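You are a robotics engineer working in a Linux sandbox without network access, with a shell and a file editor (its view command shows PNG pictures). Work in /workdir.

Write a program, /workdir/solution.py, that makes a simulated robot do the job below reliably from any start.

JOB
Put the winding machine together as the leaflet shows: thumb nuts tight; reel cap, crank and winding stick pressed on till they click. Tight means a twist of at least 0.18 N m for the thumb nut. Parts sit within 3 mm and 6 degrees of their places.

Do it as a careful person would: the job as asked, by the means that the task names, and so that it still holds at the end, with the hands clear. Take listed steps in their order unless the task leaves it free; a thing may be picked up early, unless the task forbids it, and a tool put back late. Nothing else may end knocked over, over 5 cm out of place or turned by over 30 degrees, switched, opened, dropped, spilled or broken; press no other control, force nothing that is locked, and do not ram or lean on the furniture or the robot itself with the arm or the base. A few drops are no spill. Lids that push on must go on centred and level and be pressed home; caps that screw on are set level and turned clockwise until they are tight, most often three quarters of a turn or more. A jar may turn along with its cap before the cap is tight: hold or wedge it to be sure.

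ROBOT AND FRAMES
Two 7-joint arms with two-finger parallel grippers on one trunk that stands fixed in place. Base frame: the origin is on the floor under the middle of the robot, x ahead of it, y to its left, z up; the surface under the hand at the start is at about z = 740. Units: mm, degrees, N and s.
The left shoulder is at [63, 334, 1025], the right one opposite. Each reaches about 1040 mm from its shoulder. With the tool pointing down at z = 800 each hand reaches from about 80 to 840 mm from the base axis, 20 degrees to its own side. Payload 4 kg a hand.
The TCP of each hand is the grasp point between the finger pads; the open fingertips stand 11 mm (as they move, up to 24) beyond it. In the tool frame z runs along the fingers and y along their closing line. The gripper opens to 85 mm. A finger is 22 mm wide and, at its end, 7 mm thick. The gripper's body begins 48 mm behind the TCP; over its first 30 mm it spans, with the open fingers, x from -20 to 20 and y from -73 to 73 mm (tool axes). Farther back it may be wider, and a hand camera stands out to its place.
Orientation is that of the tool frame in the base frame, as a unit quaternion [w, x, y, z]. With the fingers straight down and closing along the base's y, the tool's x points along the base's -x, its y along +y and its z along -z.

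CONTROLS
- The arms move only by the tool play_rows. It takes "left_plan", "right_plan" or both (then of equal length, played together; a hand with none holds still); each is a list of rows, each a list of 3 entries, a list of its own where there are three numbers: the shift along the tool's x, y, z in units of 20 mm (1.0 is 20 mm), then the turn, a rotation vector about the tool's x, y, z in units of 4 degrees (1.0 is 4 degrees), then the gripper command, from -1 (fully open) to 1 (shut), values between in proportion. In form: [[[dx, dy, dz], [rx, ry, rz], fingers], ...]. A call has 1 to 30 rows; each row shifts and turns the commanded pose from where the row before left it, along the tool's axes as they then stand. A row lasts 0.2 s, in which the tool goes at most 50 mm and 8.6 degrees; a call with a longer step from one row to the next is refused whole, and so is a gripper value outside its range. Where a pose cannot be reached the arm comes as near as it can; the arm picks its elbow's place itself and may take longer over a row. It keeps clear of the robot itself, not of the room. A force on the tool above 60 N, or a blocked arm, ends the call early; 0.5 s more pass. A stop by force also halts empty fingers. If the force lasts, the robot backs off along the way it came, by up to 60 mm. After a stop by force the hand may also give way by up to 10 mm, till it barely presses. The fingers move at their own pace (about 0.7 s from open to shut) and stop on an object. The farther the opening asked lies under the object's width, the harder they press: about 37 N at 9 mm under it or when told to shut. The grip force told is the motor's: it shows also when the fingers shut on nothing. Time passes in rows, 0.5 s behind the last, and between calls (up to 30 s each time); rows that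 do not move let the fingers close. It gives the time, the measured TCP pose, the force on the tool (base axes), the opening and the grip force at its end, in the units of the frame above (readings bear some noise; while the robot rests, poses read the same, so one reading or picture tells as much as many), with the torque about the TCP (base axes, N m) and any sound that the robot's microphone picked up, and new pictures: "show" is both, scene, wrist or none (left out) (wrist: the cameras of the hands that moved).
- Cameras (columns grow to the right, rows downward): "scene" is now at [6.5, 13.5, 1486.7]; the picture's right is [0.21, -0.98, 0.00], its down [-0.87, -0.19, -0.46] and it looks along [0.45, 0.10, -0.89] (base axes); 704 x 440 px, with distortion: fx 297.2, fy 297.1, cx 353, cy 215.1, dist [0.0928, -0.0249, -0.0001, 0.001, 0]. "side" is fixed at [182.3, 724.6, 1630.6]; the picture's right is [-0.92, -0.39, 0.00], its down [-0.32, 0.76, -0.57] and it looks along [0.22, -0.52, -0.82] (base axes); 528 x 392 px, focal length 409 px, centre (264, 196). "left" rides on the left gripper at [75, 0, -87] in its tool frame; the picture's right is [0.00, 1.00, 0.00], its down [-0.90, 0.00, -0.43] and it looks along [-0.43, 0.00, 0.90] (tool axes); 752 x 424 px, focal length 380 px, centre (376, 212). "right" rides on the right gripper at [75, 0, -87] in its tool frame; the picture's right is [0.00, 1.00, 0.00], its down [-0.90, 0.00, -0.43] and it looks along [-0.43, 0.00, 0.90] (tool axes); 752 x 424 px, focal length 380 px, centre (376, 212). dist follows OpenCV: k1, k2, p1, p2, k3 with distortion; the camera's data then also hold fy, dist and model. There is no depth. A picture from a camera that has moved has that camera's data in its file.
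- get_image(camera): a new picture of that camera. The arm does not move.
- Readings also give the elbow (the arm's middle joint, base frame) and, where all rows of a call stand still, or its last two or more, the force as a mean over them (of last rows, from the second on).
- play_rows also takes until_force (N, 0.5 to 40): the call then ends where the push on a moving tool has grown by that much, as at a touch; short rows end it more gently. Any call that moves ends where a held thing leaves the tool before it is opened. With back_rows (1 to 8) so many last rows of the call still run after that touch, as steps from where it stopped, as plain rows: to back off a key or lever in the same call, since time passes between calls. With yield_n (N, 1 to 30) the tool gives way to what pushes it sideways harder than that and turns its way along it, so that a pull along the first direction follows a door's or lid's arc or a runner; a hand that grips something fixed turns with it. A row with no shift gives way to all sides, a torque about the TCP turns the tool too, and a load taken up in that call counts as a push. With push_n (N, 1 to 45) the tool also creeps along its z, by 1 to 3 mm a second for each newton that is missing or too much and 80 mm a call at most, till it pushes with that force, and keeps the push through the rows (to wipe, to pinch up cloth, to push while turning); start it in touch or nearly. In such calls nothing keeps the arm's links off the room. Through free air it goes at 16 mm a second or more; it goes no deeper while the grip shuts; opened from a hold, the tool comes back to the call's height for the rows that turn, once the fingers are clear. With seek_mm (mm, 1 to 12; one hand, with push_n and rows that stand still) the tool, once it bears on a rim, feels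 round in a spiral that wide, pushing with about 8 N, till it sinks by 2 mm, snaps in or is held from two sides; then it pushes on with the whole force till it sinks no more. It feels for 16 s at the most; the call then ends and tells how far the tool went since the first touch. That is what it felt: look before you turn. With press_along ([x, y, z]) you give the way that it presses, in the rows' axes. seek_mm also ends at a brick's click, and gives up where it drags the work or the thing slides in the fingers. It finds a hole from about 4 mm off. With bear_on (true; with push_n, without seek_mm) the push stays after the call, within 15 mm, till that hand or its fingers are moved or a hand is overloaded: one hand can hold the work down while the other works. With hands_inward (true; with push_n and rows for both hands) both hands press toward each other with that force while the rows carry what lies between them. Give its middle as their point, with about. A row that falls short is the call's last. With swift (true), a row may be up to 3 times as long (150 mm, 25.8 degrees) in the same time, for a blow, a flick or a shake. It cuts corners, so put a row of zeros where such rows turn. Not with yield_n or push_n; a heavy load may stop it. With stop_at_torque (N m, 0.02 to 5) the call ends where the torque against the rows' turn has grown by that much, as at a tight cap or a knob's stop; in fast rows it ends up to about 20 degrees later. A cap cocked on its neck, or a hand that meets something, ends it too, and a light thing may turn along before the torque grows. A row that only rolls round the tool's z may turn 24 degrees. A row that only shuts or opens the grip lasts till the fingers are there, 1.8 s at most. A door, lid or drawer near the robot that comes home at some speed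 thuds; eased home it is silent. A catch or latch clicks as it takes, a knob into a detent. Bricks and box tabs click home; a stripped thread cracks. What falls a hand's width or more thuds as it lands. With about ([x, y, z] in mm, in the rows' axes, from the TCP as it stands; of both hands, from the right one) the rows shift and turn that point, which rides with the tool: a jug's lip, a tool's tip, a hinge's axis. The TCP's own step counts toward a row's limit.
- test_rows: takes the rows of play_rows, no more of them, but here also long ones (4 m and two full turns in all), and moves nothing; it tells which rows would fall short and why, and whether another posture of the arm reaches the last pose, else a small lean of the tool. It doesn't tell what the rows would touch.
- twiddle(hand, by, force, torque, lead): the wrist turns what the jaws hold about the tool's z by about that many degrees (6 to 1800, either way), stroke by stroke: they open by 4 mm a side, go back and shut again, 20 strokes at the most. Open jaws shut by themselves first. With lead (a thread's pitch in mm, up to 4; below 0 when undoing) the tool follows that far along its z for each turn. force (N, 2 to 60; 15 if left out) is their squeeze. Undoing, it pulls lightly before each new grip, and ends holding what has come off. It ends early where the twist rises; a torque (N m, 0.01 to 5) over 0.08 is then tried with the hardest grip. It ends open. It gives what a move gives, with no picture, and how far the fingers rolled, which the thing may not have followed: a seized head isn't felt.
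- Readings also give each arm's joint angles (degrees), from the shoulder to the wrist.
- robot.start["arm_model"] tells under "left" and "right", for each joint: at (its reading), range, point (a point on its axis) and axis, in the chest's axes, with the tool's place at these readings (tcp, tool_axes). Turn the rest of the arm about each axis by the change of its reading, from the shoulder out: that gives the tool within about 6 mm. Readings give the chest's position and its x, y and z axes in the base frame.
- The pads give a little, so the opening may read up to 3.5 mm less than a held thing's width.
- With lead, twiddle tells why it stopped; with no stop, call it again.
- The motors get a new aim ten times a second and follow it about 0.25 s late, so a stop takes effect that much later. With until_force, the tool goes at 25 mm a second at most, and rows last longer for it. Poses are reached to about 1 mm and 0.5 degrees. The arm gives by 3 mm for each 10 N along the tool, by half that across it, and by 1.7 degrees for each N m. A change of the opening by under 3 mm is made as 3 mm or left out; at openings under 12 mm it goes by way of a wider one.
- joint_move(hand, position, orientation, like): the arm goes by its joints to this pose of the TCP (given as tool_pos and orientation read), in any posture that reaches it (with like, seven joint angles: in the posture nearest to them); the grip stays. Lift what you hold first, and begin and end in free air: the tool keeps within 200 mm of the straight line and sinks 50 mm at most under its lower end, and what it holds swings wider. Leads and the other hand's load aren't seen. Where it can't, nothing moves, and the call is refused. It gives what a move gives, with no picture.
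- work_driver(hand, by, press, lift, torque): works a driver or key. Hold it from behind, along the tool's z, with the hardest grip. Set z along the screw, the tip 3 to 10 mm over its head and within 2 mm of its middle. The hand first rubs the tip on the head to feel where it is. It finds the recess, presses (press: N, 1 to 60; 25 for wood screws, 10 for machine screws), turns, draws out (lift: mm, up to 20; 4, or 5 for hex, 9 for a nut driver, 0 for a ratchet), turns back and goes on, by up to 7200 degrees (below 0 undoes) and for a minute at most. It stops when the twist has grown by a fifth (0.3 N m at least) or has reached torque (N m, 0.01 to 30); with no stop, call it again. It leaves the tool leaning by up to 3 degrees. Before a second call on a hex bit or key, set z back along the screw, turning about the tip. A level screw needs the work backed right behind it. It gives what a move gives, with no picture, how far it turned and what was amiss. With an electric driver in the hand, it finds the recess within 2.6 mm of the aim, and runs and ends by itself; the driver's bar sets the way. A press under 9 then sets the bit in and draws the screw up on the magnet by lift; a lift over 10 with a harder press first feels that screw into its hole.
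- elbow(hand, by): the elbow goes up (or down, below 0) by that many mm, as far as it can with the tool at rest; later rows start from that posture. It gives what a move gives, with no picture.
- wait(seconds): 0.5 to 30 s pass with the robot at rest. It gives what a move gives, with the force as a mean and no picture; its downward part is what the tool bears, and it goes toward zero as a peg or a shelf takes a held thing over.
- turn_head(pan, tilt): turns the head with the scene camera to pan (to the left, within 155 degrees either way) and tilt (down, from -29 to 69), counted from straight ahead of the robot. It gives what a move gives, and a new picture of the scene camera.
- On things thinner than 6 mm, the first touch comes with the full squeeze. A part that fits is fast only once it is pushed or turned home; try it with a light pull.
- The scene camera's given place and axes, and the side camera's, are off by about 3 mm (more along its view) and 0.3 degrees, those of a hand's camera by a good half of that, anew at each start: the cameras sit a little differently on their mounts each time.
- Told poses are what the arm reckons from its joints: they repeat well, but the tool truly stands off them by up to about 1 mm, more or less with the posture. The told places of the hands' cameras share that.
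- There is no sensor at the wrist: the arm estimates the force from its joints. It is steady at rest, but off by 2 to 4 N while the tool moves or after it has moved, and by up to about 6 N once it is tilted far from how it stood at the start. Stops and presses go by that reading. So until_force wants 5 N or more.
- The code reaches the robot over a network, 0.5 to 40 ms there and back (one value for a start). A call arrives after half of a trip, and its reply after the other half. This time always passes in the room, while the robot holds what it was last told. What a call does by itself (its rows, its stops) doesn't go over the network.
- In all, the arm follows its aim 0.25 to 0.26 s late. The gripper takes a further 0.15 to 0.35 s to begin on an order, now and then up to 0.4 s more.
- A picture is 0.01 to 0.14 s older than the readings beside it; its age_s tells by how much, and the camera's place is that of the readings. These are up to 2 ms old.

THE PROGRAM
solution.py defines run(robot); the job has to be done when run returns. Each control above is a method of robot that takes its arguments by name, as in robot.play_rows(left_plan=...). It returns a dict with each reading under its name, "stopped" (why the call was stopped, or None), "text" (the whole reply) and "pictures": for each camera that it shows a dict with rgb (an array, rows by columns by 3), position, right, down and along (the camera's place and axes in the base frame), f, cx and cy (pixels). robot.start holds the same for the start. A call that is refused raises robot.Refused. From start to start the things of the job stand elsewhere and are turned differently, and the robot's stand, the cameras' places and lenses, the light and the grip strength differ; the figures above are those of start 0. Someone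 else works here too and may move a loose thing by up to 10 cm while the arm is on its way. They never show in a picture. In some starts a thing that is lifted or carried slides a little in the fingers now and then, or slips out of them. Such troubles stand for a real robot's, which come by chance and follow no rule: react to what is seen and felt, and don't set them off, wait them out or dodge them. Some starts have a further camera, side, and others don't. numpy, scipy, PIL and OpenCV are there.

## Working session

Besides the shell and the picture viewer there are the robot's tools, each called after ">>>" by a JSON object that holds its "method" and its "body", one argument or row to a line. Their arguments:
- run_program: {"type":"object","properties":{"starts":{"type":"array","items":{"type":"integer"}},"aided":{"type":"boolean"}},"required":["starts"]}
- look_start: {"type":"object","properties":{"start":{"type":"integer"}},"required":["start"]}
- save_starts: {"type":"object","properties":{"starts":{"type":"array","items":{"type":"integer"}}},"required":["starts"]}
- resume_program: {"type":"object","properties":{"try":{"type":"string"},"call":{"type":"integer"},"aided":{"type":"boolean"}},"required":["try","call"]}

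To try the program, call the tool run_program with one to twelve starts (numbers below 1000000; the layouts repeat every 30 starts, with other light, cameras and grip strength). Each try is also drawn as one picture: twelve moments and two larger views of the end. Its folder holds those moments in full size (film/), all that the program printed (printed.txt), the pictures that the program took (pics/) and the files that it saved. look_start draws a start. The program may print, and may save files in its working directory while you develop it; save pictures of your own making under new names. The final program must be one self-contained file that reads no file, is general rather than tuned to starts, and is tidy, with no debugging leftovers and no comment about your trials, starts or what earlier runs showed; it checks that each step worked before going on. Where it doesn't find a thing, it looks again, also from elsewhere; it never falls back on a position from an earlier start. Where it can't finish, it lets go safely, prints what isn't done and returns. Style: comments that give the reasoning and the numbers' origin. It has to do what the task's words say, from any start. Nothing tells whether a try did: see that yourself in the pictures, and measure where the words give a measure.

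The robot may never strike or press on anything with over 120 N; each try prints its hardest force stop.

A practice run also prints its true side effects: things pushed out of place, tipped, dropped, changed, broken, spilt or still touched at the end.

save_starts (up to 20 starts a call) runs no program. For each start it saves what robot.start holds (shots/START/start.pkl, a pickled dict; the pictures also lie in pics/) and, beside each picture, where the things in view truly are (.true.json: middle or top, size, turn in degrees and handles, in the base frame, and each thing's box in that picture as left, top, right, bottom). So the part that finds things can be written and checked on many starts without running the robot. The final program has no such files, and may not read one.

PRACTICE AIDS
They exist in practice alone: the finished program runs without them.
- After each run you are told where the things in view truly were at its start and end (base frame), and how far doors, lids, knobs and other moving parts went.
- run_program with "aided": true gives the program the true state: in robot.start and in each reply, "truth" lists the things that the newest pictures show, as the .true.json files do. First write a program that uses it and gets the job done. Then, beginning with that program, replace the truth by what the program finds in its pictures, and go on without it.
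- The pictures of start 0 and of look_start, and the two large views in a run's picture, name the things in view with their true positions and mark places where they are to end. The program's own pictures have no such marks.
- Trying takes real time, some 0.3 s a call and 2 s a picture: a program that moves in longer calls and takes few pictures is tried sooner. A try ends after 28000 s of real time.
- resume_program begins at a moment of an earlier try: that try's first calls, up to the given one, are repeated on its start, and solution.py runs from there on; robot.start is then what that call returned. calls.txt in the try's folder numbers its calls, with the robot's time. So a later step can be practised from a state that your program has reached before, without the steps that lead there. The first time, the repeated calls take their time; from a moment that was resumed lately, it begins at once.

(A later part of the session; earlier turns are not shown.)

>>> {"method": "run_program", "body": {
  "starts": [76,60,63,72],
  "aided": true
}}

```text
start 76: the program ran to its end; ended at 2020 s after 800 calls; force stops 0; side effects: sw stick is still touched; picture: runs/010_start76/film.png
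truly, at the start (base frame, mm): drive wheel middle [490.0, -385.0, 768.0], turned -95.0 degrees; idler wheel middle [497.0, -305.0, 752.0], turned -95.0 degrees; spindle wheel middle [502.0, -235.0, 768.0], turned -95.0 degrees; spacer sleeve middle [399.0, 388.0, 755.0], turned 46.0 degrees; spacer sleeve middle [582.0, 230.0, 755.0], turned -90.0 degrees; bridge bar middle [586.0, -317.0, 761.0], turned -95.0 degrees; tension disc middle [517.0, 290.0, 749.0], turned -90.0 degrees; tension disc middle [517.0, 230.0, 749.0], turned -90.0 degrees; tension spring middle [457.0, 230.0, 753.0], turned -90.0 degrees; strip reel middle [562.0, 468.0, 753.0], turned 180.0 degrees; guide roller middle [457.0, 290.0, 757.0], turned -90.0 degrees; thumb nut middle [436.0, 480.0, 747.0], turned 59.0 degrees; thumb nut middle [387.0, 286.0, 752.0], turned -31.0 degrees; thumb nut middle [397.0, 230.0, 752.0], turned -90.0 degrees; reel cap middle [508.0, 474.0, 748.0], turned 98.0 degrees; hand crank middle [405.0, -319.0, 763.0], turned -95.0 degrees
truly, at the end (base frame, mm): drive wheel middle [558.0, -65.0, 777.0], turned -95.0 degrees; idler wheel middle [558.0, -18.0, 760.0], turned -95.0 degrees; spindle wheel middle [557.0, 13.0, 776.0], turned -101.0 degrees; spacer sleeve middle [557.0, -112.0, 760.0], turned 47.0 degrees; spacer sleeve middle [558.0, 61.0, 760.0], turned -91.0 degrees; bridge bar middle [558.0, -25.0, 774.0], turned 90.0 degrees; tension disc middle [489.0, 45.0, 762.0], turned -90.0 degrees; tension disc middle [489.0, 45.0, 754.0], turned -91.0 degrees; tension spring middle [490.0, 45.0, 774.0], turned -120.0 degrees; strip reel middle [502.0, 116.0, 763.0], turned -180.0 degrees; guide roller middle [485.0, -19.0, 762.0], turned -90.0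 degrees; thumb nut middle [489.0, 45.0, 788.0], turned 48.0 degrees; thumb nut middle [557.0, -112.0, 785.0], turned -41.0 degrees; thumb nut middle [557.0, 60.0, 785.0], turned -101.0 degrees; reel cap middle [502.0, 115.0, 786.0], turned 101.0 degrees; hand crank middle [558.0, -82.0, 809.0], turned -92.0 degrees
Trying again: the stick did not go on.
Trying again: the stick did not go on.
Trying again: the stick did not go on.
Trying again: the stick did not go on.
Trying again: the stick did not go on.
Trying again: the stick did not go on.
Trying again: the stick did not go on.
Trying again: the stick did not go on.
Trying again: the stick did not go on.
Trying again: the stick did not go on.
Stopped: the stick could not be fitted. Not done: stick on the spindle pin.
END 16 2019.8 wall 5364

start 60: the program ran to its end; ended at 490 s after 237 calls; force stops 0; side effects: none; picture: runs/010_start60/film.png
truly, at the start (base frame, mm): drive wheel middle [430.0, -332.0, 768.0], turned -89.0 degrees; idler wheel middle [429.0, -252.0, 752.0], turned -89.0 degrees; spindle wheel middle [427.0, -182.0, 768.0], turned -89.0 degrees; spacer sleeve middle [392.0, 534.0, 750.0], turned 127.0 degrees; spacer sleeve middle [526.0, 272.0, 755.0], turned -91.0 degrees; bridge bar middle [519.0, -255.0, 761.0], turned -89.0 degrees; tension disc middle [462.0, 333.0, 749.0], turned -91.0 degrees; tension disc middle [461.0, 273.0, 749.0], turned -91.0 degrees; tension spring middle [401.0, 274.0, 753.0], turned -91.0 degrees; strip reel middle [509.0, 422.0, 758.0], turned -91.0 degrees; guide roller middle [463.0, 528.0, 752.0], turned 5.0 degrees; thumb nut middle [321.0, 388.0, 752.0], turned 74.0 degrees; thumb nut middle [342.0, 335.0, 752.0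], turned -91.0 degrees; thumb nut middle [341.0, 275.0, 752.0], turned -91.0 degrees; reel cap middle [429.0, 424.0, 753.0], turned -91.0 degrees; hand crank middle [303.0, -346.0, 754.0], turned -69.0 degrees
truly, at the end (base frame, mm): drive wheel middle [507.0, -15.0, 776.0], turned -89.0 degrees; idler wheel middle [507.0, 32.0, 760.0], turned -89.0 degrees; spindle wheel middle [507.0, 64.0, 776.0], turned -89.0 degrees; spacer sleeve middle [392.0, 534.0, 750.0], turned 127.0 degrees; spacer sleeve middle [507.0, 109.0, 760.0], turned -91.0 degrees; bridge bar middle [519.0, -255.0, 761.0], turned -89.0 degrees; tension disc middle [462.0, 333.0, 749.0], turned -91.0 degrees; tension disc middle [461.0, 273.0, 749.0], turned -91.0 degrees; tension spring middle [401.0, 274.0, 753.0], turned -91.0 degrees; strip reel middle [509.0, 422.0, 758.0], turned -91.0 degrees; guide roller middle [463.0, 528.0, 752.0], turned 5.0 degrees; thumb nut middle [321.0, 388.0, 752.0], turned 74.0 degrees; thumb nut middle [342.0, 335.0, 752.0], turned -91.0 degrees; thumb nut middle [341.0, 275.0, 752.0], turned -91.0 degrees; reel cap middle [429.0, 424.0, 753.0], turned -91.0 degrees; hand crank middle [303.0, -346.0, 754.0], turned -69.0 degrees
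Trying again: there is no room to take hold of the sleeve.
Trying again: the sleeve is not where it was seen.
Trying again: the fingers did not close properly on the sleeve.
Trying again: the sleeve lies a little otherwise than it was seen.
Trying again: the sleeve lies a little otherwise than it was seen.
Trying again: the sleeve is not where it was seen.
Trying again: the sleeve is not where it was seen.
Trying again: the left arm was stopped on its way (the arm fell short).
Trying again: the sleeve is not where it was seen.
Trying again: the sleeve is not where it was seen.
Stopped: the sleeve could not be fitted. Not done: sleeve on the right stud pin; bridge bar over the studs; thumb nut on the left stud pin; thumb nut on the right stud pin; disc on the tension pin; disc on the tension pin; spring on the tension pin; thumb nut on the tension pin; roller on the roller pin; reel on the reel pin; cap on the reel pin; crank on the drive pin; stick on the spindle pin.
END 4 489.6 wall 986

start 63: the program ran to its end; ended at 1392 s after 592 calls; force stops 0; side effects: none; picture: runs/010_start63/film.png
truly, at the start (base frame, mm): drive wheel middle [628.0, -471.0, 768.0], turned -87.0 degrees; idler wheel middle [623.0, -392.0, 752.0], turned -87.0 degrees; spindle wheel middle [619.0, -322.0, 768.0], turned -87.0 degrees; spacer sleeve middle [617.0, 385.0, 750.0], turned 97.0 degrees; spacer sleeve middle [759.0, 128.0, 755.0], turned -88.0 degrees; bridge bar middle [713.0, -392.0, 761.0], turned -87.0 degrees; tension disc middle [692.0, 186.0, 749.0], turned -88.0 degrees; tension disc middle [694.0, 126.0, 749.0], turned -88.0 degrees; tension spring middle [634.0, 123.0, 753.0], turned -88.0 degrees; strip reel middle [734.0, 277.0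, 758.0], turned -88.0 degrees; guide roller middle [588.0, 366.0, 750.0], turned -178.0 degrees; thumb nut middle [562.0, 242.0, 752.0], turned 151.0 degrees; thumb nut middle [572.0, 181.0, 752.0], turned -88.0 degrees; thumb nut middle [574.0, 121.0, 752.0], turned -88.0 degrees; reel cap middle [654.0, 274.0, 753.0], turned -88.0 degrees; hand crank middle [517.0, -419.0, 754.0], turned 18.0 degrees
truly, at the end (base frame, mm): drive wheel middle [706.0, -166.0, 777.0], turned -87.0 degrees; idler wheel middle [707.0, -118.0, 760.0], turned -87.0 degrees; spindle wheel middle [707.0, -87.0, 776.0], turned -85.0 degrees; spacer sleeve middle [707.0, -212.0, 760.0], turned 136.0 degrees; spacer sleeve middle [707.0, -40.0, 760.0], turned -94.0 degrees; bridge bar middle [707.0, -127.0, 774.0], turned 90.0 degrees; tension disc middle [639.0, -54.0, 754.0], turned -88.0 degrees; tension disc middle [639.0, -54.0, 762.0], turned -88.0 degrees; tension spring middle [639.0, -55.0, 774.0], turned -38.0 degrees; strip reel middle [652.0, 15.0, 763.0], turned -89.0 degrees; guide roller middle [634.0, -120.0, 762.0], turned -124.0 degrees; thumb nut middle [639.0, -55.0, 788.0], turned 139.0 degrees; thumb nut middle [707.0, -212.0, 785.0], turned -98.0 degrees; thumb nut middle [707.0, -40.0, 785.0], turned -98.0 degrees; reel cap middle [652.0, 15.0, 786.0], turned -83.0 degrees; hand crank middle [706.0, -184.0, 808.0], turned -91.0 degrees
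Trying again: the thumb nut is not where it was seen.
Trying again: the disc is not where it was seen.
Trying again: the right arm was stopped on its way (stopped in row 20 (right hand): the held thing left the tool; the commanded pose is now the measured one).
Trying again: the crank slipped out of the fingers.
END 17 1391.7 wall 2771

start 72: the program ran to its end; ended at 323 s after 180 calls; force stops 0; side effects: none; picture: runs/010_start72/film.png
truly, at the start (base frame, mm): drive wheel middle [434.0, -435.0, 768.0], turned -93.0 degrees; idler wheel middle [326.0, -343.0, 752.0], turned -141.0 degrees; spindle wheel middle [443.0, -285.0, 768.0], turned -93.0 degrees; spacer sleeve middle [327.0, 260.0, 755.0], turned 83.0 degrees; spacer sleeve middle [532.0, 180.0, 755.0], turned -90.0 degrees; bridge bar middle [528.0, -365.0, 761.0], turned -93.0 degrees; tension disc middle [467.0, 240.0, 749.0], turned -90.0 degrees; tension disc middle [467.0, 180.0, 749.0], turned -90.0 degrees; tension spring middle [407.0, 180.0, 753.0], turned -90.0 degrees; strip reel middle [569.0, 431.0, 753.0], turned 149.0 degrees; guide roller middle [482.0, 421.0, 752.0], turned 113.0 degrees; thumb nut middle [328.0, 336.0, 752.0], turned -144.0 degrees; thumb nut middle [369.0, 418.0, 747.0], turned -83.0 degrees; thumb nut middle [347.0, 180.0, 752.0], turned -90.0 degrees; reel cap middle [432.0, 330.0, 753.0], turned -90.0 degrees; hand crank middle [328.0, -422.0, 754.0], turned 43.0 degrees
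truly, at the end (base frame, mm): drive wheel middle [434.0, -435.0, 768.0], turned -93.0 degrees; idler wheel middle [326.0, -343.0, 752.0], turned -141.0 degrees; spindle wheel middle [507.0, -36.0, 776.0], turned -94.0 degrees; spacer sleeve middle [327.0, 260.0, 755.0], turned 83.0 degrees; spacer sleeve middle [532.0, 180.0, 755.0], turned -90.0 degrees; bridge bar middle [528.0, -365.0, 761.0], turned -93.0 degrees; tension disc middle [467.0, 240.0, 749.0], turned -90.0 degrees; tension disc middle [467.0, 180.0, 749.0], turned -90.0 degrees; tension spring middle [407.0, 180.0, 753.0], turned -90.0 degrees; strip reel middle [569.0, 431.0, 753.0], turned 149.0 degrees; guide roller middle [482.0, 421.0, 752.0], turned 113.0 degrees; thumb nut middle [328.0, 336.0, 752.0], turned -144.0 degrees; thumb nut middle [369.0, 418.0, 747.0], turned -83.0 degrees; thumb nut middle [347.0, 180.0, 752.0], turned -90.0 degrees; reel cap middle [432.0, 330.0, 753.0], turned -90.0 degrees; hand crank middle [328.0, -422.0, 754.0], turned 43.0 degrees
Trying again: the left arm was stopped on its way (the arm fell short).
Trying again: the left arm was stopped on its way (the arm fell short).
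Trying again: the left arm was stopped on its way (the arm fell short).
Trying again: the left arm was stopped on its way (the arm fell short).
Trying again: the left arm was stopped on its way (the arm fell short).
Trying again: the left arm was stopped on its way (the arm fell short).
Trying again: the left arm was stopped on its way (the arm fell short).
Trying again: the left arm was stopped on its way (the arm fell short).
Trying again: the left arm was stopped on its way (the arm fell short).
Trying again: the left arm was stopped on its way (the arm fell short).
Stopped: the idler wheel could not be fitted. Not done: idler wheel on the idler pin; drive wheel on the drive pin; sleeve on the left stud pin; sleeve on the right stud pin; bridge bar over the studs; thumb nut on the left stud pin; thumb nut on the right stud pin; disc on the tension pin; disc on the tension pin; spring on the tension pin; thumb nut on the tension pin; roller on the roller pin; reel on the reel pin; cap on the reel pin; crank on the drive pin; stick on the spindle pin.
END 1 322.7 wall 625
```

```bash
cd /workdir; cut -c1-260 runs/010_start63/log.txt | grep -v "keys" | head -330
```

```text
   8 plate left [-0.9  1.3 -4.6] [677.  -90.1 750. ] -90.16 0.78
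  18 tray left [665.6 204.  746.3] 0.85
  25 plate right [ 0.6  1.3 -0.6] [676.8 -91.6 750. ] -90.14 0.82
  35 tray right [ 622.3 -397.9  745.1] 0.9
  35 found bridge bar [ 712. -393.  761.] 0 0.8
  35 found stick [ 533. -327.  777.] 0 0.77
  35 found reel [734. 277. 759.] 0 0.71
  35 found drive wheel [ 626. -473.  769.] 0 0.69
  35 found idler wheel [ 622. -393.  752.] 0 0.78
  35 found disc [694. 126. 750.] 0 0.79
  35 found crank [ 517. -420.  754.] 89 0.68
  35 found disc [692. 185. 750.] 0 0.77
  35 found spindle wheel [ 618. -323.  769.] 0 0.74
  35 found cap [654. 274. 754.] 0 0.78
  35 found spring [634. 123. 754.] 0 0.72
  35 found roller [589. 366. 750.] 89 0.68
  35 found sleeve [759. 128. 756.] 0 0.66
  35 found thumb nut [562. 242. 753.] 0 0.64
  35 found thumb nut [574. 121. 753.] 0 0.61
  35 found thumb nut [572. 181. 753.] 0 0.6
  35 found sleeve [617. 385. 750.] 0 0.55
  35 found block [ 779. -411.  747.] 33 0.52
  35 > spindle wheel right direct worth 16.3 tilt 0 hand [ 0.   0.  42.9] 0 t 54.6
  39  see 0.7 [(0.79), (0.72)] [-0.   0.1  0. ] [0. 0. 0.]
  44  grip 12.0 [-0.1 -0.6  1.2] [-0.1  0.   0.1]
  45   gripped 12.0 [0.2 0.  0. ] [-0.2 -0.2  0. ] 0.8
  48   hover 12.0 [0.2 0.  0. ] [-0.1 -0.2  0. ] 0.82
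  48    slides [0.81 0.78 0.5  0.48] [0.2 0.  0. ]
  48  plate [-0.6  0.3 -0.1] 0.86
  52  down [-0.4  0.7  0.4] [-0.9  0.   4.6] 
  55  seen [ 0.5 -0.3 -1.1] 0.85 0.54
  55 > idler wheel right direct worth 14.9 tilt 0 hand [ 0.   0.  25.2] 0 t 112.9
  59  see 0.66 [(0.53), (0.49)] [-0.2 -0.4  0. ] [0. 0. 0.]
  64  grip 38.0 [ 0.3 -0.9  1. ] [-0.1  0.   0.1]
  65   gripped 38.0 [ 0.  -0.1  1.7] [-0.   0.7  0. ] 0.79
  68   hover 38.0 [ 0.1 -0.   1.6] [-0.   0.9  0. ] 0.79
  68    slides [0.78 0.78 0.78 0.39] [ 0.2 -0.   1.4]
  68  plate [-0.3  0.4 -0.3] 0.86
  72  down [-0.   0.2 -1. ] [-0.7 -0.4  2.8] 
  75  seen [ 0.4 -0.4 -1.7] 0.85 0.83
  75 > drive wheel right direct worth 16.3 tilt 0 hand [ 0.   0.  42.9] 0 t 142.2
  79  see 0.6 [(0.62), (0.68)] [0.1 0.4 0. ] [0. 0. 0.]
  84  grip 12.0 [ 0.1 -1.  -0.2] [-0.1  0.   0.4]
  85   gripped 12.0 [ 0.6 -0.1  0.7] [0.  0.4 0. ] 0.79
  88   hover 12.0 [ 0.7 -0.1  0.6] [-0.1  0.5  0. ] 0.83
  88    slides [0.83 0.82 0.81 0.44] [ 0.7 -0.1  0.5]
  88  plate [-0.3  0.4  0. ] 0.91
  92  down [ 0.1  0.7 -0.2] [ 0.2 -1.   2.5] 
  95  seen [ 1.1 -0.4 -1.7] 0.83 0.53
  95 > sleeve left prepare worth 15.2 tilt 0 hand [ 4.2  0.  28.2] 15 t 172.3
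 100  see 0.49 [(0.54), (0.47)] [-0.4 -0.   0. ] [0. 0. 0.]
 104  grip 18.1 [-0.3 -0.1  0.2] [ 0.1  0.  -0.5]
 105   gripped 18.1 [-0.4  0.1  1.2] [-0.  -1.9 -0. ] 0.77
 108   hover 18.1 [-0.6  0.1  1.8] [-0. -1.  0.] 0.79
 108    slides [0.76 0.8  0.82 0.77] [-0.3  0.1  1.2]
 112  down [-0.2 -0.9  0.4] [-1.4  0.9  4.5] 
 114 > sleeve right direct worth 15.4 tilt 0 hand [ 0.   0.  27.8] 0 t 204.9
 119  see 0.6 [(0.76), (0.7)] [ 0.2 -1.4  0. ] [0. 0. 0.]
 127  grip 18.1 [ 0.  -0.9  0.7] [-0.5  0.  -0.2]
 128   gripped 18.1 [-0.3  0.1  1.3] [ 0.  -1.1  0. ] 0.8
 131   hover 18.1 [0.  0.1 0.6] [ 0.  -0.9  0. ] 0.72
 131    slides [0.73 0.73 0.71 0.49] [0.1 0.  0.6]
 131  plate [-0.4  0.5 -0.4] 0.83
 135  down [-0.   0.1 -0.1] [ 1.1 -0.6  2.9] 
 138  seen [ 0.4 -0.8 -1.2] 0.74 0.56
 138 > sleeve left prepare worth 15.4 tilt 0 hand [ 0.   0.  27.8] 0 t 239.3
 143  see 0.62 [(0.76), (0.64)] [-0.2 -0.   0. ] [0. 0. 0.]
 148  grip 18.1 [-1.7 -0.3  1.3] [0.2 0.  0.1]
 149   gripped 18.1 [-1.   0.1  1.5] [ 0.  -1.4 -0. ] 0.79
 152   hover 18.1 [-1.1  0.2  1.6] [-0.  -1.4  0. ] 0.8
 152    slides [0.76 0.8  0.38 0.39] [-0.7  0.1  1.1]
 156  down [-0.4 -0.  -0.9] [1.5 0.  2.8] 
 158 > sleeve right direct worth 15.6 tilt 0 hand [ 0.   0.  27.8] 0 t 270.8
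 163  see 0.6 [(0.77), (0.73)] [-0.5 -2.6  0. ] [0. 0. 0.]
 168  grip 18.1 [ 0.7 -0.4  0. ] [ 0.2  0.  -0.1]
 169   gripped 18.1 [-0.6  0.   1.4] [-0.1 -1.5 -0. ] 0.79
 172   hover 18.1 [-0.6 -0.1  1.4] [-0.  -1.4  0. ] 0.83
 172    slides [0.81 0.83 0.41 0.48] [-0.4 -0.   1.1]
 172  plate [-0.4  0.6 -0.2] 0.91
 176  down [ 0.6  0.9 -0.8] [-1.  -0.9  5. ] 
 179  seen [ 0.4 -0.3 -0.4] 0.73 0.4
 179 > bridge bar right direct worth 14.0 tilt 0 hand [ 0.   0.  23.2] 0 t 305.4
 183  see 0.79 [(0.93), (0.93)] [ 0.3 -1.1  0.4] [0. 0. 0.]
 188  grip 27.9 [0.9 1.6 0.9] [ 0.1  0.  -0.5]
 189   gripped 27.9 [-0.6 -0.  -0.6] [0.  0.5 0.2] 0.94
 193   hover 27.9 [-0.6 -0.  -0.6] [0.  0.4 0.2] 0.92
 193    slides [0.92 0.92 0.77 0.73] [-0.6 -0.  -0.6]
 193  plate [-0.3  0.3  0.2] 0.87
 197  down [ 0.4  0.7 -0.7] [0.7 1.1 2.5] 
 200  seen [ 0.3 -0.   0.2] 0.91 0.61
 200 > thumb nut right direct worth 14.3 tilt 0 hand [ 0.   0.  28.4] 0 t 341.5
 204  see 0.65 [(0.86), (0.7)] [-0.1 -1.6 -2.2] [0. 0. 0.]
 209  grip 26.0 [ 0.9 -1.1  0.1] [ 0.   0.  -0.7]
 210   gripped 26.0 [-0.  -0.1  0.1] [-0. -1. -0.] 0.76
 213   hover 26.0 [ 0.1 -0.  -0.2] [ 0.  -0.8  0. ] 0.8
 213    slides [0.8  0.77 0.73 0.45] [ 0.2 -0.  -0.2]
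 213  plate [-0.6  0.5 -0. ] 0.85
 217  down [-0.1  0.6  7.1] [ 0.9 -1.5  2.9] stopped in row 8 (right hand): the force on the tool changed by as much as was asked; the commanded pose now l
 224   stroke [ 0.2 -0.2  4.4] 18.5 [1.5 1.4 0. ] [-1.7  0.5  5. ] [0.05, 0.26, 0.0] None 387.3
 231   stroke [ 0.4 -0.1  0.8] 17.9 [0.1 0.1 0.3] [1.1 0.9 0.3] [0.06, 0.18, -0.01] stopped in row 14 (right hand): the torque grew by the amount asked; the commanded pose is 413.7
 237   twiddle [ 0.9 -0.1 -1.8] 38.4 fingers rolled: 900.0 | strokes: 6 486.8
 238   twiddle [ 0.6  0.2 -3.2] 38.4 fingers rolled: 643.0 | strokes: 7 | stopped: the twist at the wrist rose to the torque asked for 552.6
 241  seen [ 0.4 -0.  -1.3] 0.79 0.67
 241 > thumb nut right direct worth 13.6 tilt 0 hand [ 0.   0.  28.4] 0 t 554.9
 245  see 0.64 [(0.86), (0.34)] [-0.2 -1.3  0. ] [0. 0. 0.]
 256 found thumb nut [572. 181. 753.] 0 0.67
 256 > thumb nut right direct worth 13.6 tilt 0 hand [ 0.   0.  28.4] 0 t 575.2
 261  see 0.63 [(0.89), (0.64)] [-0.3 -0.9 -2.2] [0. 0. 0.]
 266  grip 26.0 [-0.2  0.5  0.1] [ 0.2  0.  -0. ]
 267   gripped 26.0 [-0.4 -0.   0.1] [-0. -1.  0.] 0.78
 270   hover 26.0 [-0.2 -0.  -0.1] [ 0.  -0.7  0. ] 0.78
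 270    slides [0.78 0.77 0.4  0.42] [-0.1 -0.  -0.2]
 270  plate [-0.3  0.4 -0.3] 0.91
 274  down [-0.1  0.3  6.9] [0.1 0.7 2.1] stopped in row 9 (right hand): the force on the tool changed by as much as was asked; the commanded pose now l
 281   stroke [ 0.1 -0.   3.8] 18.7 [0.7 2.6 2.1] [-0.4  0.2  5.2] [0.26, -0.04, 0.02] None 626.5
 288   stroke [1.1 0.6 2.7] 18.4 [1.4 2.1 0.4] [0.5 0.4 0.7] [0.03, 0.15, 0.07] stopped in row 8 (right hand): the torque grew by the amount asked; the commanded pose is  645.1
 294   twiddle [0.2 0.1 1.4] 38.9 fingers rolled: 900.0 | strokes: 6 715.8
 295   twiddle [ 0.8 -0.  -0.1] 38.9 fingers rolled: 808.0 | strokes: 7 | stopped: the twist at the wrist rose to the torque asked for 786.2
 298  seen [-0.1  0.3 -2.1] 0.75 0.51
 298 > disc left direct worth 14.0 tilt 0 hand [ 0.   0.  25.4] 0 t 788.5
 303  see 0.73 [(0.86), (0.39)] [-0.1 -0.2  0. ] [0. 0. 0.]
 313 found disc [692. 185. 750.] 0 0.77
 313 > disc left direct worth 14.0 tilt 0 hand [ 0.   0.  25.4] 0 t 808.2
 317  see 0.76 [(0.89), (0.4)] [-0.1  0.4  0. ] [0. 0. 0.]
 322  grip 26.0 [-0.2  0.2  0.7] [-0.3  0.  -0.3]
 323   gripped 26.0 [0.5 0.1 1.3] [ 0.   0.9 -0. ] 0.7
 326   hover 26.0 [0.4 0.2 1.6] [0.1 0.6 0. ] 0.68
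 326    slides [0.68 0.69 0.69 0.32] [0.7 0.1 1.3]
 326  plate [-0.7 -0.  -0. ] 0.81
 330  down [-0.1  0.   0.8] [-1.5 -2.4  5.6] 
 333  seen [ 0.  -0.2  0.3] 0.72 0.8
 333 > disc left direct worth 14.0 tilt 0 hand [ 0.   0.  25.4] 0 t 840.2
 337  see 0.75 [(0.9), (0.46)] [0.1 0.  0. ] [0. 0. 0.]
 342  grip 26.0 [-0.4 -0.9  0. ] [-0.1  0.  -0.6]
 343   gripped 26.0 [0.3 0.1 0.8] [-0.   0.6 -0. ] 0.72
 346   hover 26.0 [-0.1  0.1  1.4] [0. 0. 0.] 0.72
 346    slides [0.72 0.73 0.73 0.34] [0.2 0.  0.9]
 346  plate [-0.6  0.1  0. ] 0.8
 350  down [ 0.  -0.2  0.4] [-1.1 -1.6  5.9] 
 353  seen [ 0.3 -0.1  0.3] 0.82 0.81
 353 > spring left direct worth 14.1 tilt 0 hand [ 0.   0.  26.9] 0 t 870.1
 357  see 0.67 [(0.77), (0.66)] [ 0.1  0.6 -2.4] [0. 0. 0.]
 365  grip 13.2 [ 0.1 -0.3  1. ] [-0.4  0.  -0.4]
 366   gripped 13.2 [-1.3  0.1  0.5] [ 0.  -2.9 -0. ] 0.69
 369   hover 13.2 [-1.1  0.1  0.2] [ 0.  -2.2 -0. ] 0.76
 369    slides [0.72 0.65 0.6  0.62] [-0.8  0.  -0. ]
 369  plate [-0.2 -0.3  0.4] 0.88
 373  down [ 0.4 -0.  25.2] [0.  0.5 0.9] stopped in row 7 (left hand): the force on the tool changed by as much as was asked; the commanded pose now li
 374  seek [ 1.3  0.2 -1.5] [-0.2 -0.4  0.8] the left tool went since the first touch: [-0.9, 0.3, -15.8] | stopped in row 3 (left hand): it sank and bears again, or is held from two sides; the commanded pose is now th
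 377  seen [-0.1  0.  -0.6] 0.69 0.79
 377 > thumb nut left direct worth 14.6 tilt 0 hand [ 0.   0.  28.4] 0 t 905.1
 381  see 0.69 [(0.85), (0.48)] [-0.1 -0.1  0. ] [0. 0. 0.]
 386  grip 25.6 [-0.2 -0.6  1. ] [0.3 0.  0.6]
 387   gripped 25.6 [-0.9  0.2  2. ] [ 0.  -0.8  0. ] 0.77
 390   hover 25.6 [-0.8  0.1  1.8] [ 0.1 -0.5  0. ] 0.77
 390    slides [0.75 0.77 0.77 0.35] [-0.4  0.1  1.4]
 390  plate [-0.5  0.3 -0.1] 0.81
 394  down [-0.3  0.3  7.1] [-0.3  0.5  0.2] stopped in row 9 (left hand): the force on the tool changed by as much as was asked; the commanded pose now li
 401   stroke [-0.  -0.5  6.4] 18.4 [-0.1 -0.1  0.9] [-0.1  1.3  4.2] [-0.03, 0.14, 0.16] None 953.3
 408   stroke [-0.5  0.   4.3] 18.5 [ 0.6  0.1 -0.6] [-0.5  1.   3.5] [0.12, 0.07, 0.17] None 975.4
 415   stroke [ 0.1 -0.1  2.6] 18.0 [ 0.  -0.2  0.1] [-1.6  1.3  6. ] [0.13, -0.05, 0.09] None 999.2
 422   stroke [-0.2 -0.1  2. ] 18.1 [-0.2 -0.4 -0.5] [-0.5 -1.2 -1.7] [0.27, -0.09, -0.03] stopped in row 2 (left hand): the torque grew by the amount asked; the commanded pose is n 1013.5
 428   twiddle [ 0.1  0.1 -1.1] 38.4 fingers rolled: 900.0 | strokes: 6 1082.6
 429   twiddle [ 0.2 -0.3 -2.6] 38.4 fingers rolled: 290.0 | strokes: 5 | stopped: the twist at the wrist rose to the torque asked for 1121.2
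 432  seen [-0.1  0.5 -1.9] 0.76 0.6
 432 > roller left prepare worth 14.6 tilt 90 hand [17.4  0.  25.7] 55 t 1123.5
 436  see 0.66 [(0.79), (0.73)] [-0.2 -0.4 -0.1] [0.9 0.  0. ]
 441  grip 19.5 [-0.1  1.7  0.4] [-0.4  0.   0.2]
 442   gripped 19.5 [-0.4  0.2  0.4] [-0.1  1.2  0. ] 0.63
 446   hover 19.5 [-0.8  0.1  0.8] [ 0.  -1.4 -0. ] 0.74
 446    slides [0.73 0.73 0.72 0.52] [-0.3  0.1  0.2]
 450  down [-0.5 -0.5 -0.3] [0.5 0.2 2.9] 
 452 > roller right direct worth 16.0 tilt 0 hand [ 0.   0.  25.7] 0 t 1157.5
 457  see 0.69 [(0.87), (0.69)] [ 0.1 -1.3  0. ] [0. 0. 0.]
 465  grip 19.5 [0.8 0.3 0. ] [-0.1  0.  -0.1]
 466   gripped 19.5 [ 0.7  0.  -0.5] [-0.1 -0.1  0. ] 0.7
 469   hover 19.5 [ 0.7 -0.  -0.5] [-0.  0. -0.] 0.7
 469    slides [0.7  0.68 0.6  0.32] [ 0.6 -0.  -0.3]
 469  plate [-0.8  0.6 -0. ] 0.9
 473  down [0.  0.4 0.6] [-2.3  0.2  7.1] 
 476  seen [ 0.3 -0.6  0.2] 0.68 0.35
 476 > reel left direct worth 16.1 tilt 0 hand [ 0.   0.  22.3] 0 t 1196.0
 481  see 0.85 [(0.94), (0.51)] [-0.2 -0.2  0. ] [0. 0. 0.]
 486  grip 50.0 [0.6 1.1 1.1] [0.5 0.  0.4]
 487   gripped 50.0 [0.  0.1 1.1] [-0.1 -0.1 -0. ] 0.84
 490   hover 50.0 [-0.   0.1  1.1] [-0.  -0.1  0. ] 0.88
 490    slides [0.88 0.88 0.85 0.41] [0.  0.1 1.1]
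 490  plate [-0.5  0.5 -0.2] 0.92
 494  down [-1.  -0.3  0.5] [ 0.2 -0.3  5. ] 
 497  seen [-0.7 -0.3  0.1] 0.82 0.5
 497 > cap left direct worth 14.8 tilt 0 hand [ 0.   0.  27.8] 0 t 1230.8
 501  see 0.84 [(0.91), (0.68)] [-0.  -0.3  0. ] [0. 0. 0.]
 506  grip 18.1 [ 1.1 -0.3  0.5] [-0.2  0.   0.1]
 507   gripped 18.1 [-0.6  0.1  1.3] [-0.  -1.1  0. ] 0.86
 510   hover 18.1 [-0.7  0.1  1.4] [-0.  -1.2  0. ] 0.84
 510    slides [0.8  0.82 0.84 0.38] [-0.3  0.   0.9]
 510  plate [-0.8  0.1 -0.2] 0.91
 514  down [-0.  -0.4  3.7] [0.  0.4 1.4] stopped in row 10 (left hand): the force on the tool changed by as much as was asked; the commanded pose now l
 515   press 20 [-0.1 -0.   2.6] [-6.5  4.8 18. ] heard: snap
 516   press 45 [-1.5 -0.2 -4.6] [-15.9   9.1  44.7] 
 519  seen [ 0.1 -0.2  1.6] 0.82 0.56
 519 > crank right prepare worth 13.0 tilt 89 hand [36.  20.9 36.5] 55 t 1262.4
 524  see 0.61 [(0.67), (0.76)] [-0.3 -0.8 -1.2] [ 1.6 -0.5 -0.6]
 532  grip 14.5 [ 0.7  1.3 16.5] [1.6 0.  2.6]
 533   gripped 14.5 [ 0.2 -0.8  0. ] [-0.1  2.6  1.5] 0.47
 535 travel stopped stopped in row 20 (right hand): the held thing left the tool; the commanded pose is now the measured one [ 535. -172.  870.] [528.  85. 790.]
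 535  LOST [ 535. -172.  870.] stopped in row 20 (right hand): the held thing left the tool; the commanded pose is now the measured one
 545 found crank [ 581. -146.  757.] 10 0.64
 545 > crank right direct worth 12.2 tilt 10 hand [ 0.   0.  32.8] 0 t 1302.6
 549  see 0.68 [(0.81), (0.77)] [ 0.8 -0.5  0.1] [-0.1 -0.3  0.1]
 554  grip 19.9 [1.4 0.4 0. ] [-0.2  0.  -0.6]
 555   gripped 19.9 [ 1.6 -0.  -1.3] [0.  0.8 0.4] 0.76
 558   hover 19.9 [ 1.1  0.1 -0.6] [0.  0.6 0.7] 0.75
 558    slides [0.75 0.75 0.62 0.47] [ 0.9  0.1 -0.5]
 558  plate [-0.7  0.7 -0.1] 0.88
 562  down [0.1 0.4 6.7] [-0.1  1.1  0.6] stopped in row 9 (right hand): the force on the tool changed by as much as was asked; the commanded pose now l
 563   press 20 [-0.4  1.3  5.4] [-4.7  0.  20.4] heard: snap
 564   press 45 [-1.6  2.9  4.4] [-14.2  -2.6  43.9] 
 567  seen [-0.6 -0.3  1.3] 0.49 0.58
 567 > stick right direct worth 14.8 tilt 0 hand [ 0.   0.  26.2] 0 t 1348.3
 571  see 0.8 [(0.92), (0.72)] [0.4 0.5 0. ] [0. 0. 0.]
 576  grip 27.9 [0.6 0.2 0.2] [ 0.1  0.  -0.4]
 577   gripped 27.9 [ 0.6 -0.1 -1.8] [ 0. -0.  0.] 0.91
 580   hover 27.9 [ 0.5 -0.1 -1.7] [ 0.  -0.1  0. ] 0.94
 580    slides [0.93 0.87 0.73 0.38] [ 0.4 -0.  -1.5]
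 580  plate [-0.8  0.6 -0. ] 0.87
 584  down [-0.2  0.8 10.6] [ 0.7  1.2 -1.2] stopped in row 9 (right hand): the force on the tool changed by as much as was asked; the commanded pose now l
 585  seek [-0.1  0.7  8.4] [0.  0.1 0.1] the right tool went since the first touch: [-0.1, -0.1, -0.4] | heard: snap | stopped in row 3 (right hand): it sank and bears again, or is held from two sides; the commanded pose is now t
 586   press 20 [-1.1  2.8  6. ] [-4.6 -0.6 18.5] 
 587   press 45 [-2.1  3.2 -1.3] [-14.4  -4.8  44.8] 
 590  seen [-0.   0.1  1.4] 0.47 0.48
 592 END 17 1391.7
```

View /workdir/runs/010_start63/film.png

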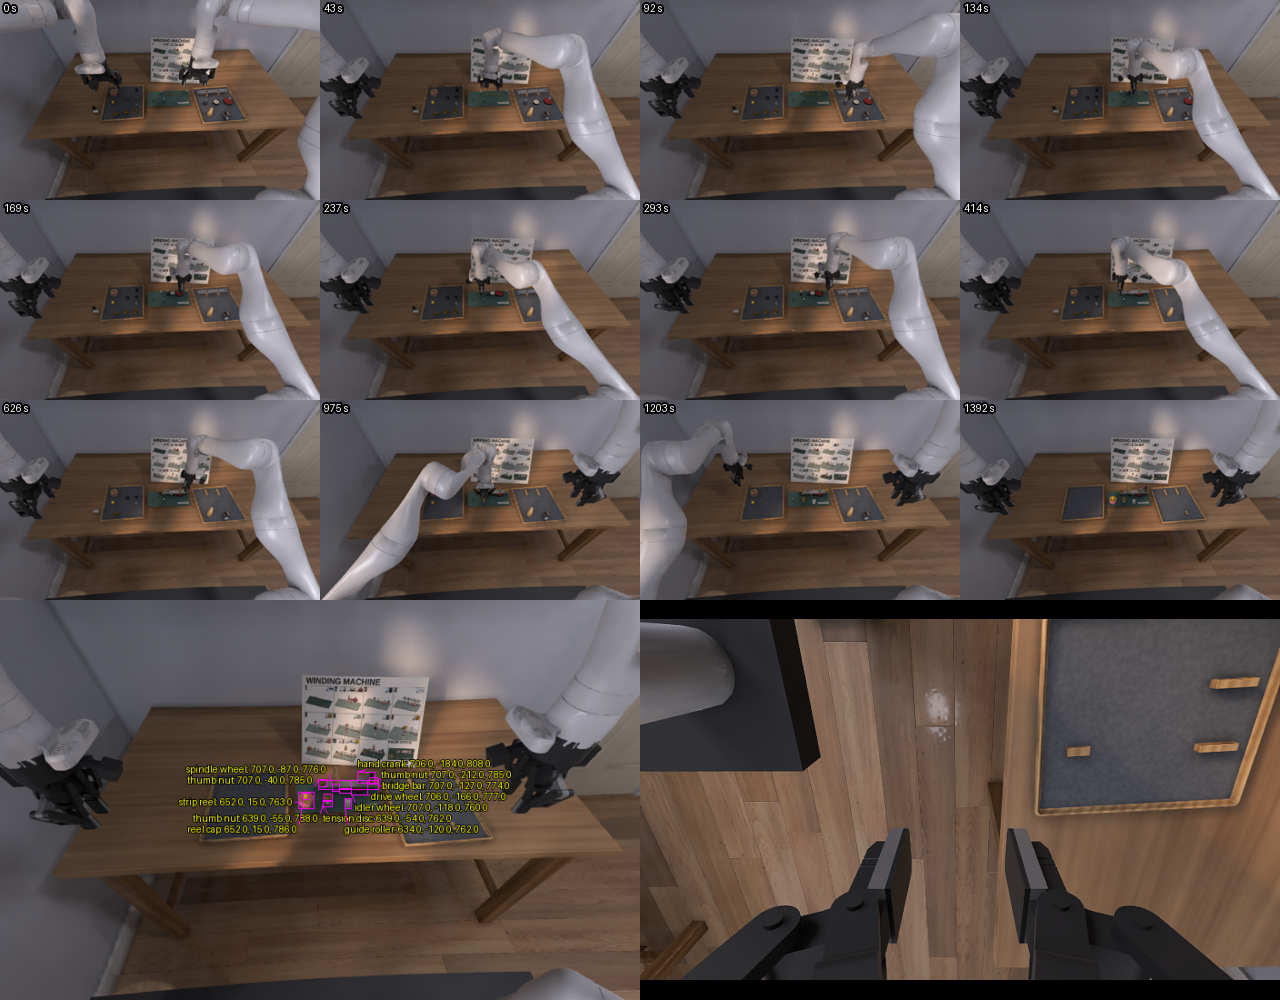

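```bash
cd /workdir; ls; wc -l src/*
```

```text
__pycache__
build.sh
crop.py
dev.py
geo.py
lib0.py
mont.py
par.sh
pics
runs
shots
solution.py
src
start0
t_1.py
t_base.py
t_blk.py
t_cache.py
t_cal.py
t_col.py
t_dbg.py
t_det.py
t_dist.py
t_leaf.py
t_parts.py
t_patch.py
t_plan.py
t_plan2.py
t_sc.py
t_sc2.py
t_tray.py
truth30.pkl
x1.py
x2.py
x3.py
   69 src/a_head.py
  163 src/b_shapes.py
   91 src/c_parts.py
  145 src/d_view.py
  209 src/e_find.py
  125 src/f_things.py
  224 src/g_arm.py
  159 src/h_plan.py
  180 src/i_bench.py
  268 src/j_job.py
   10 src/k_dev.py
 1643 total
```

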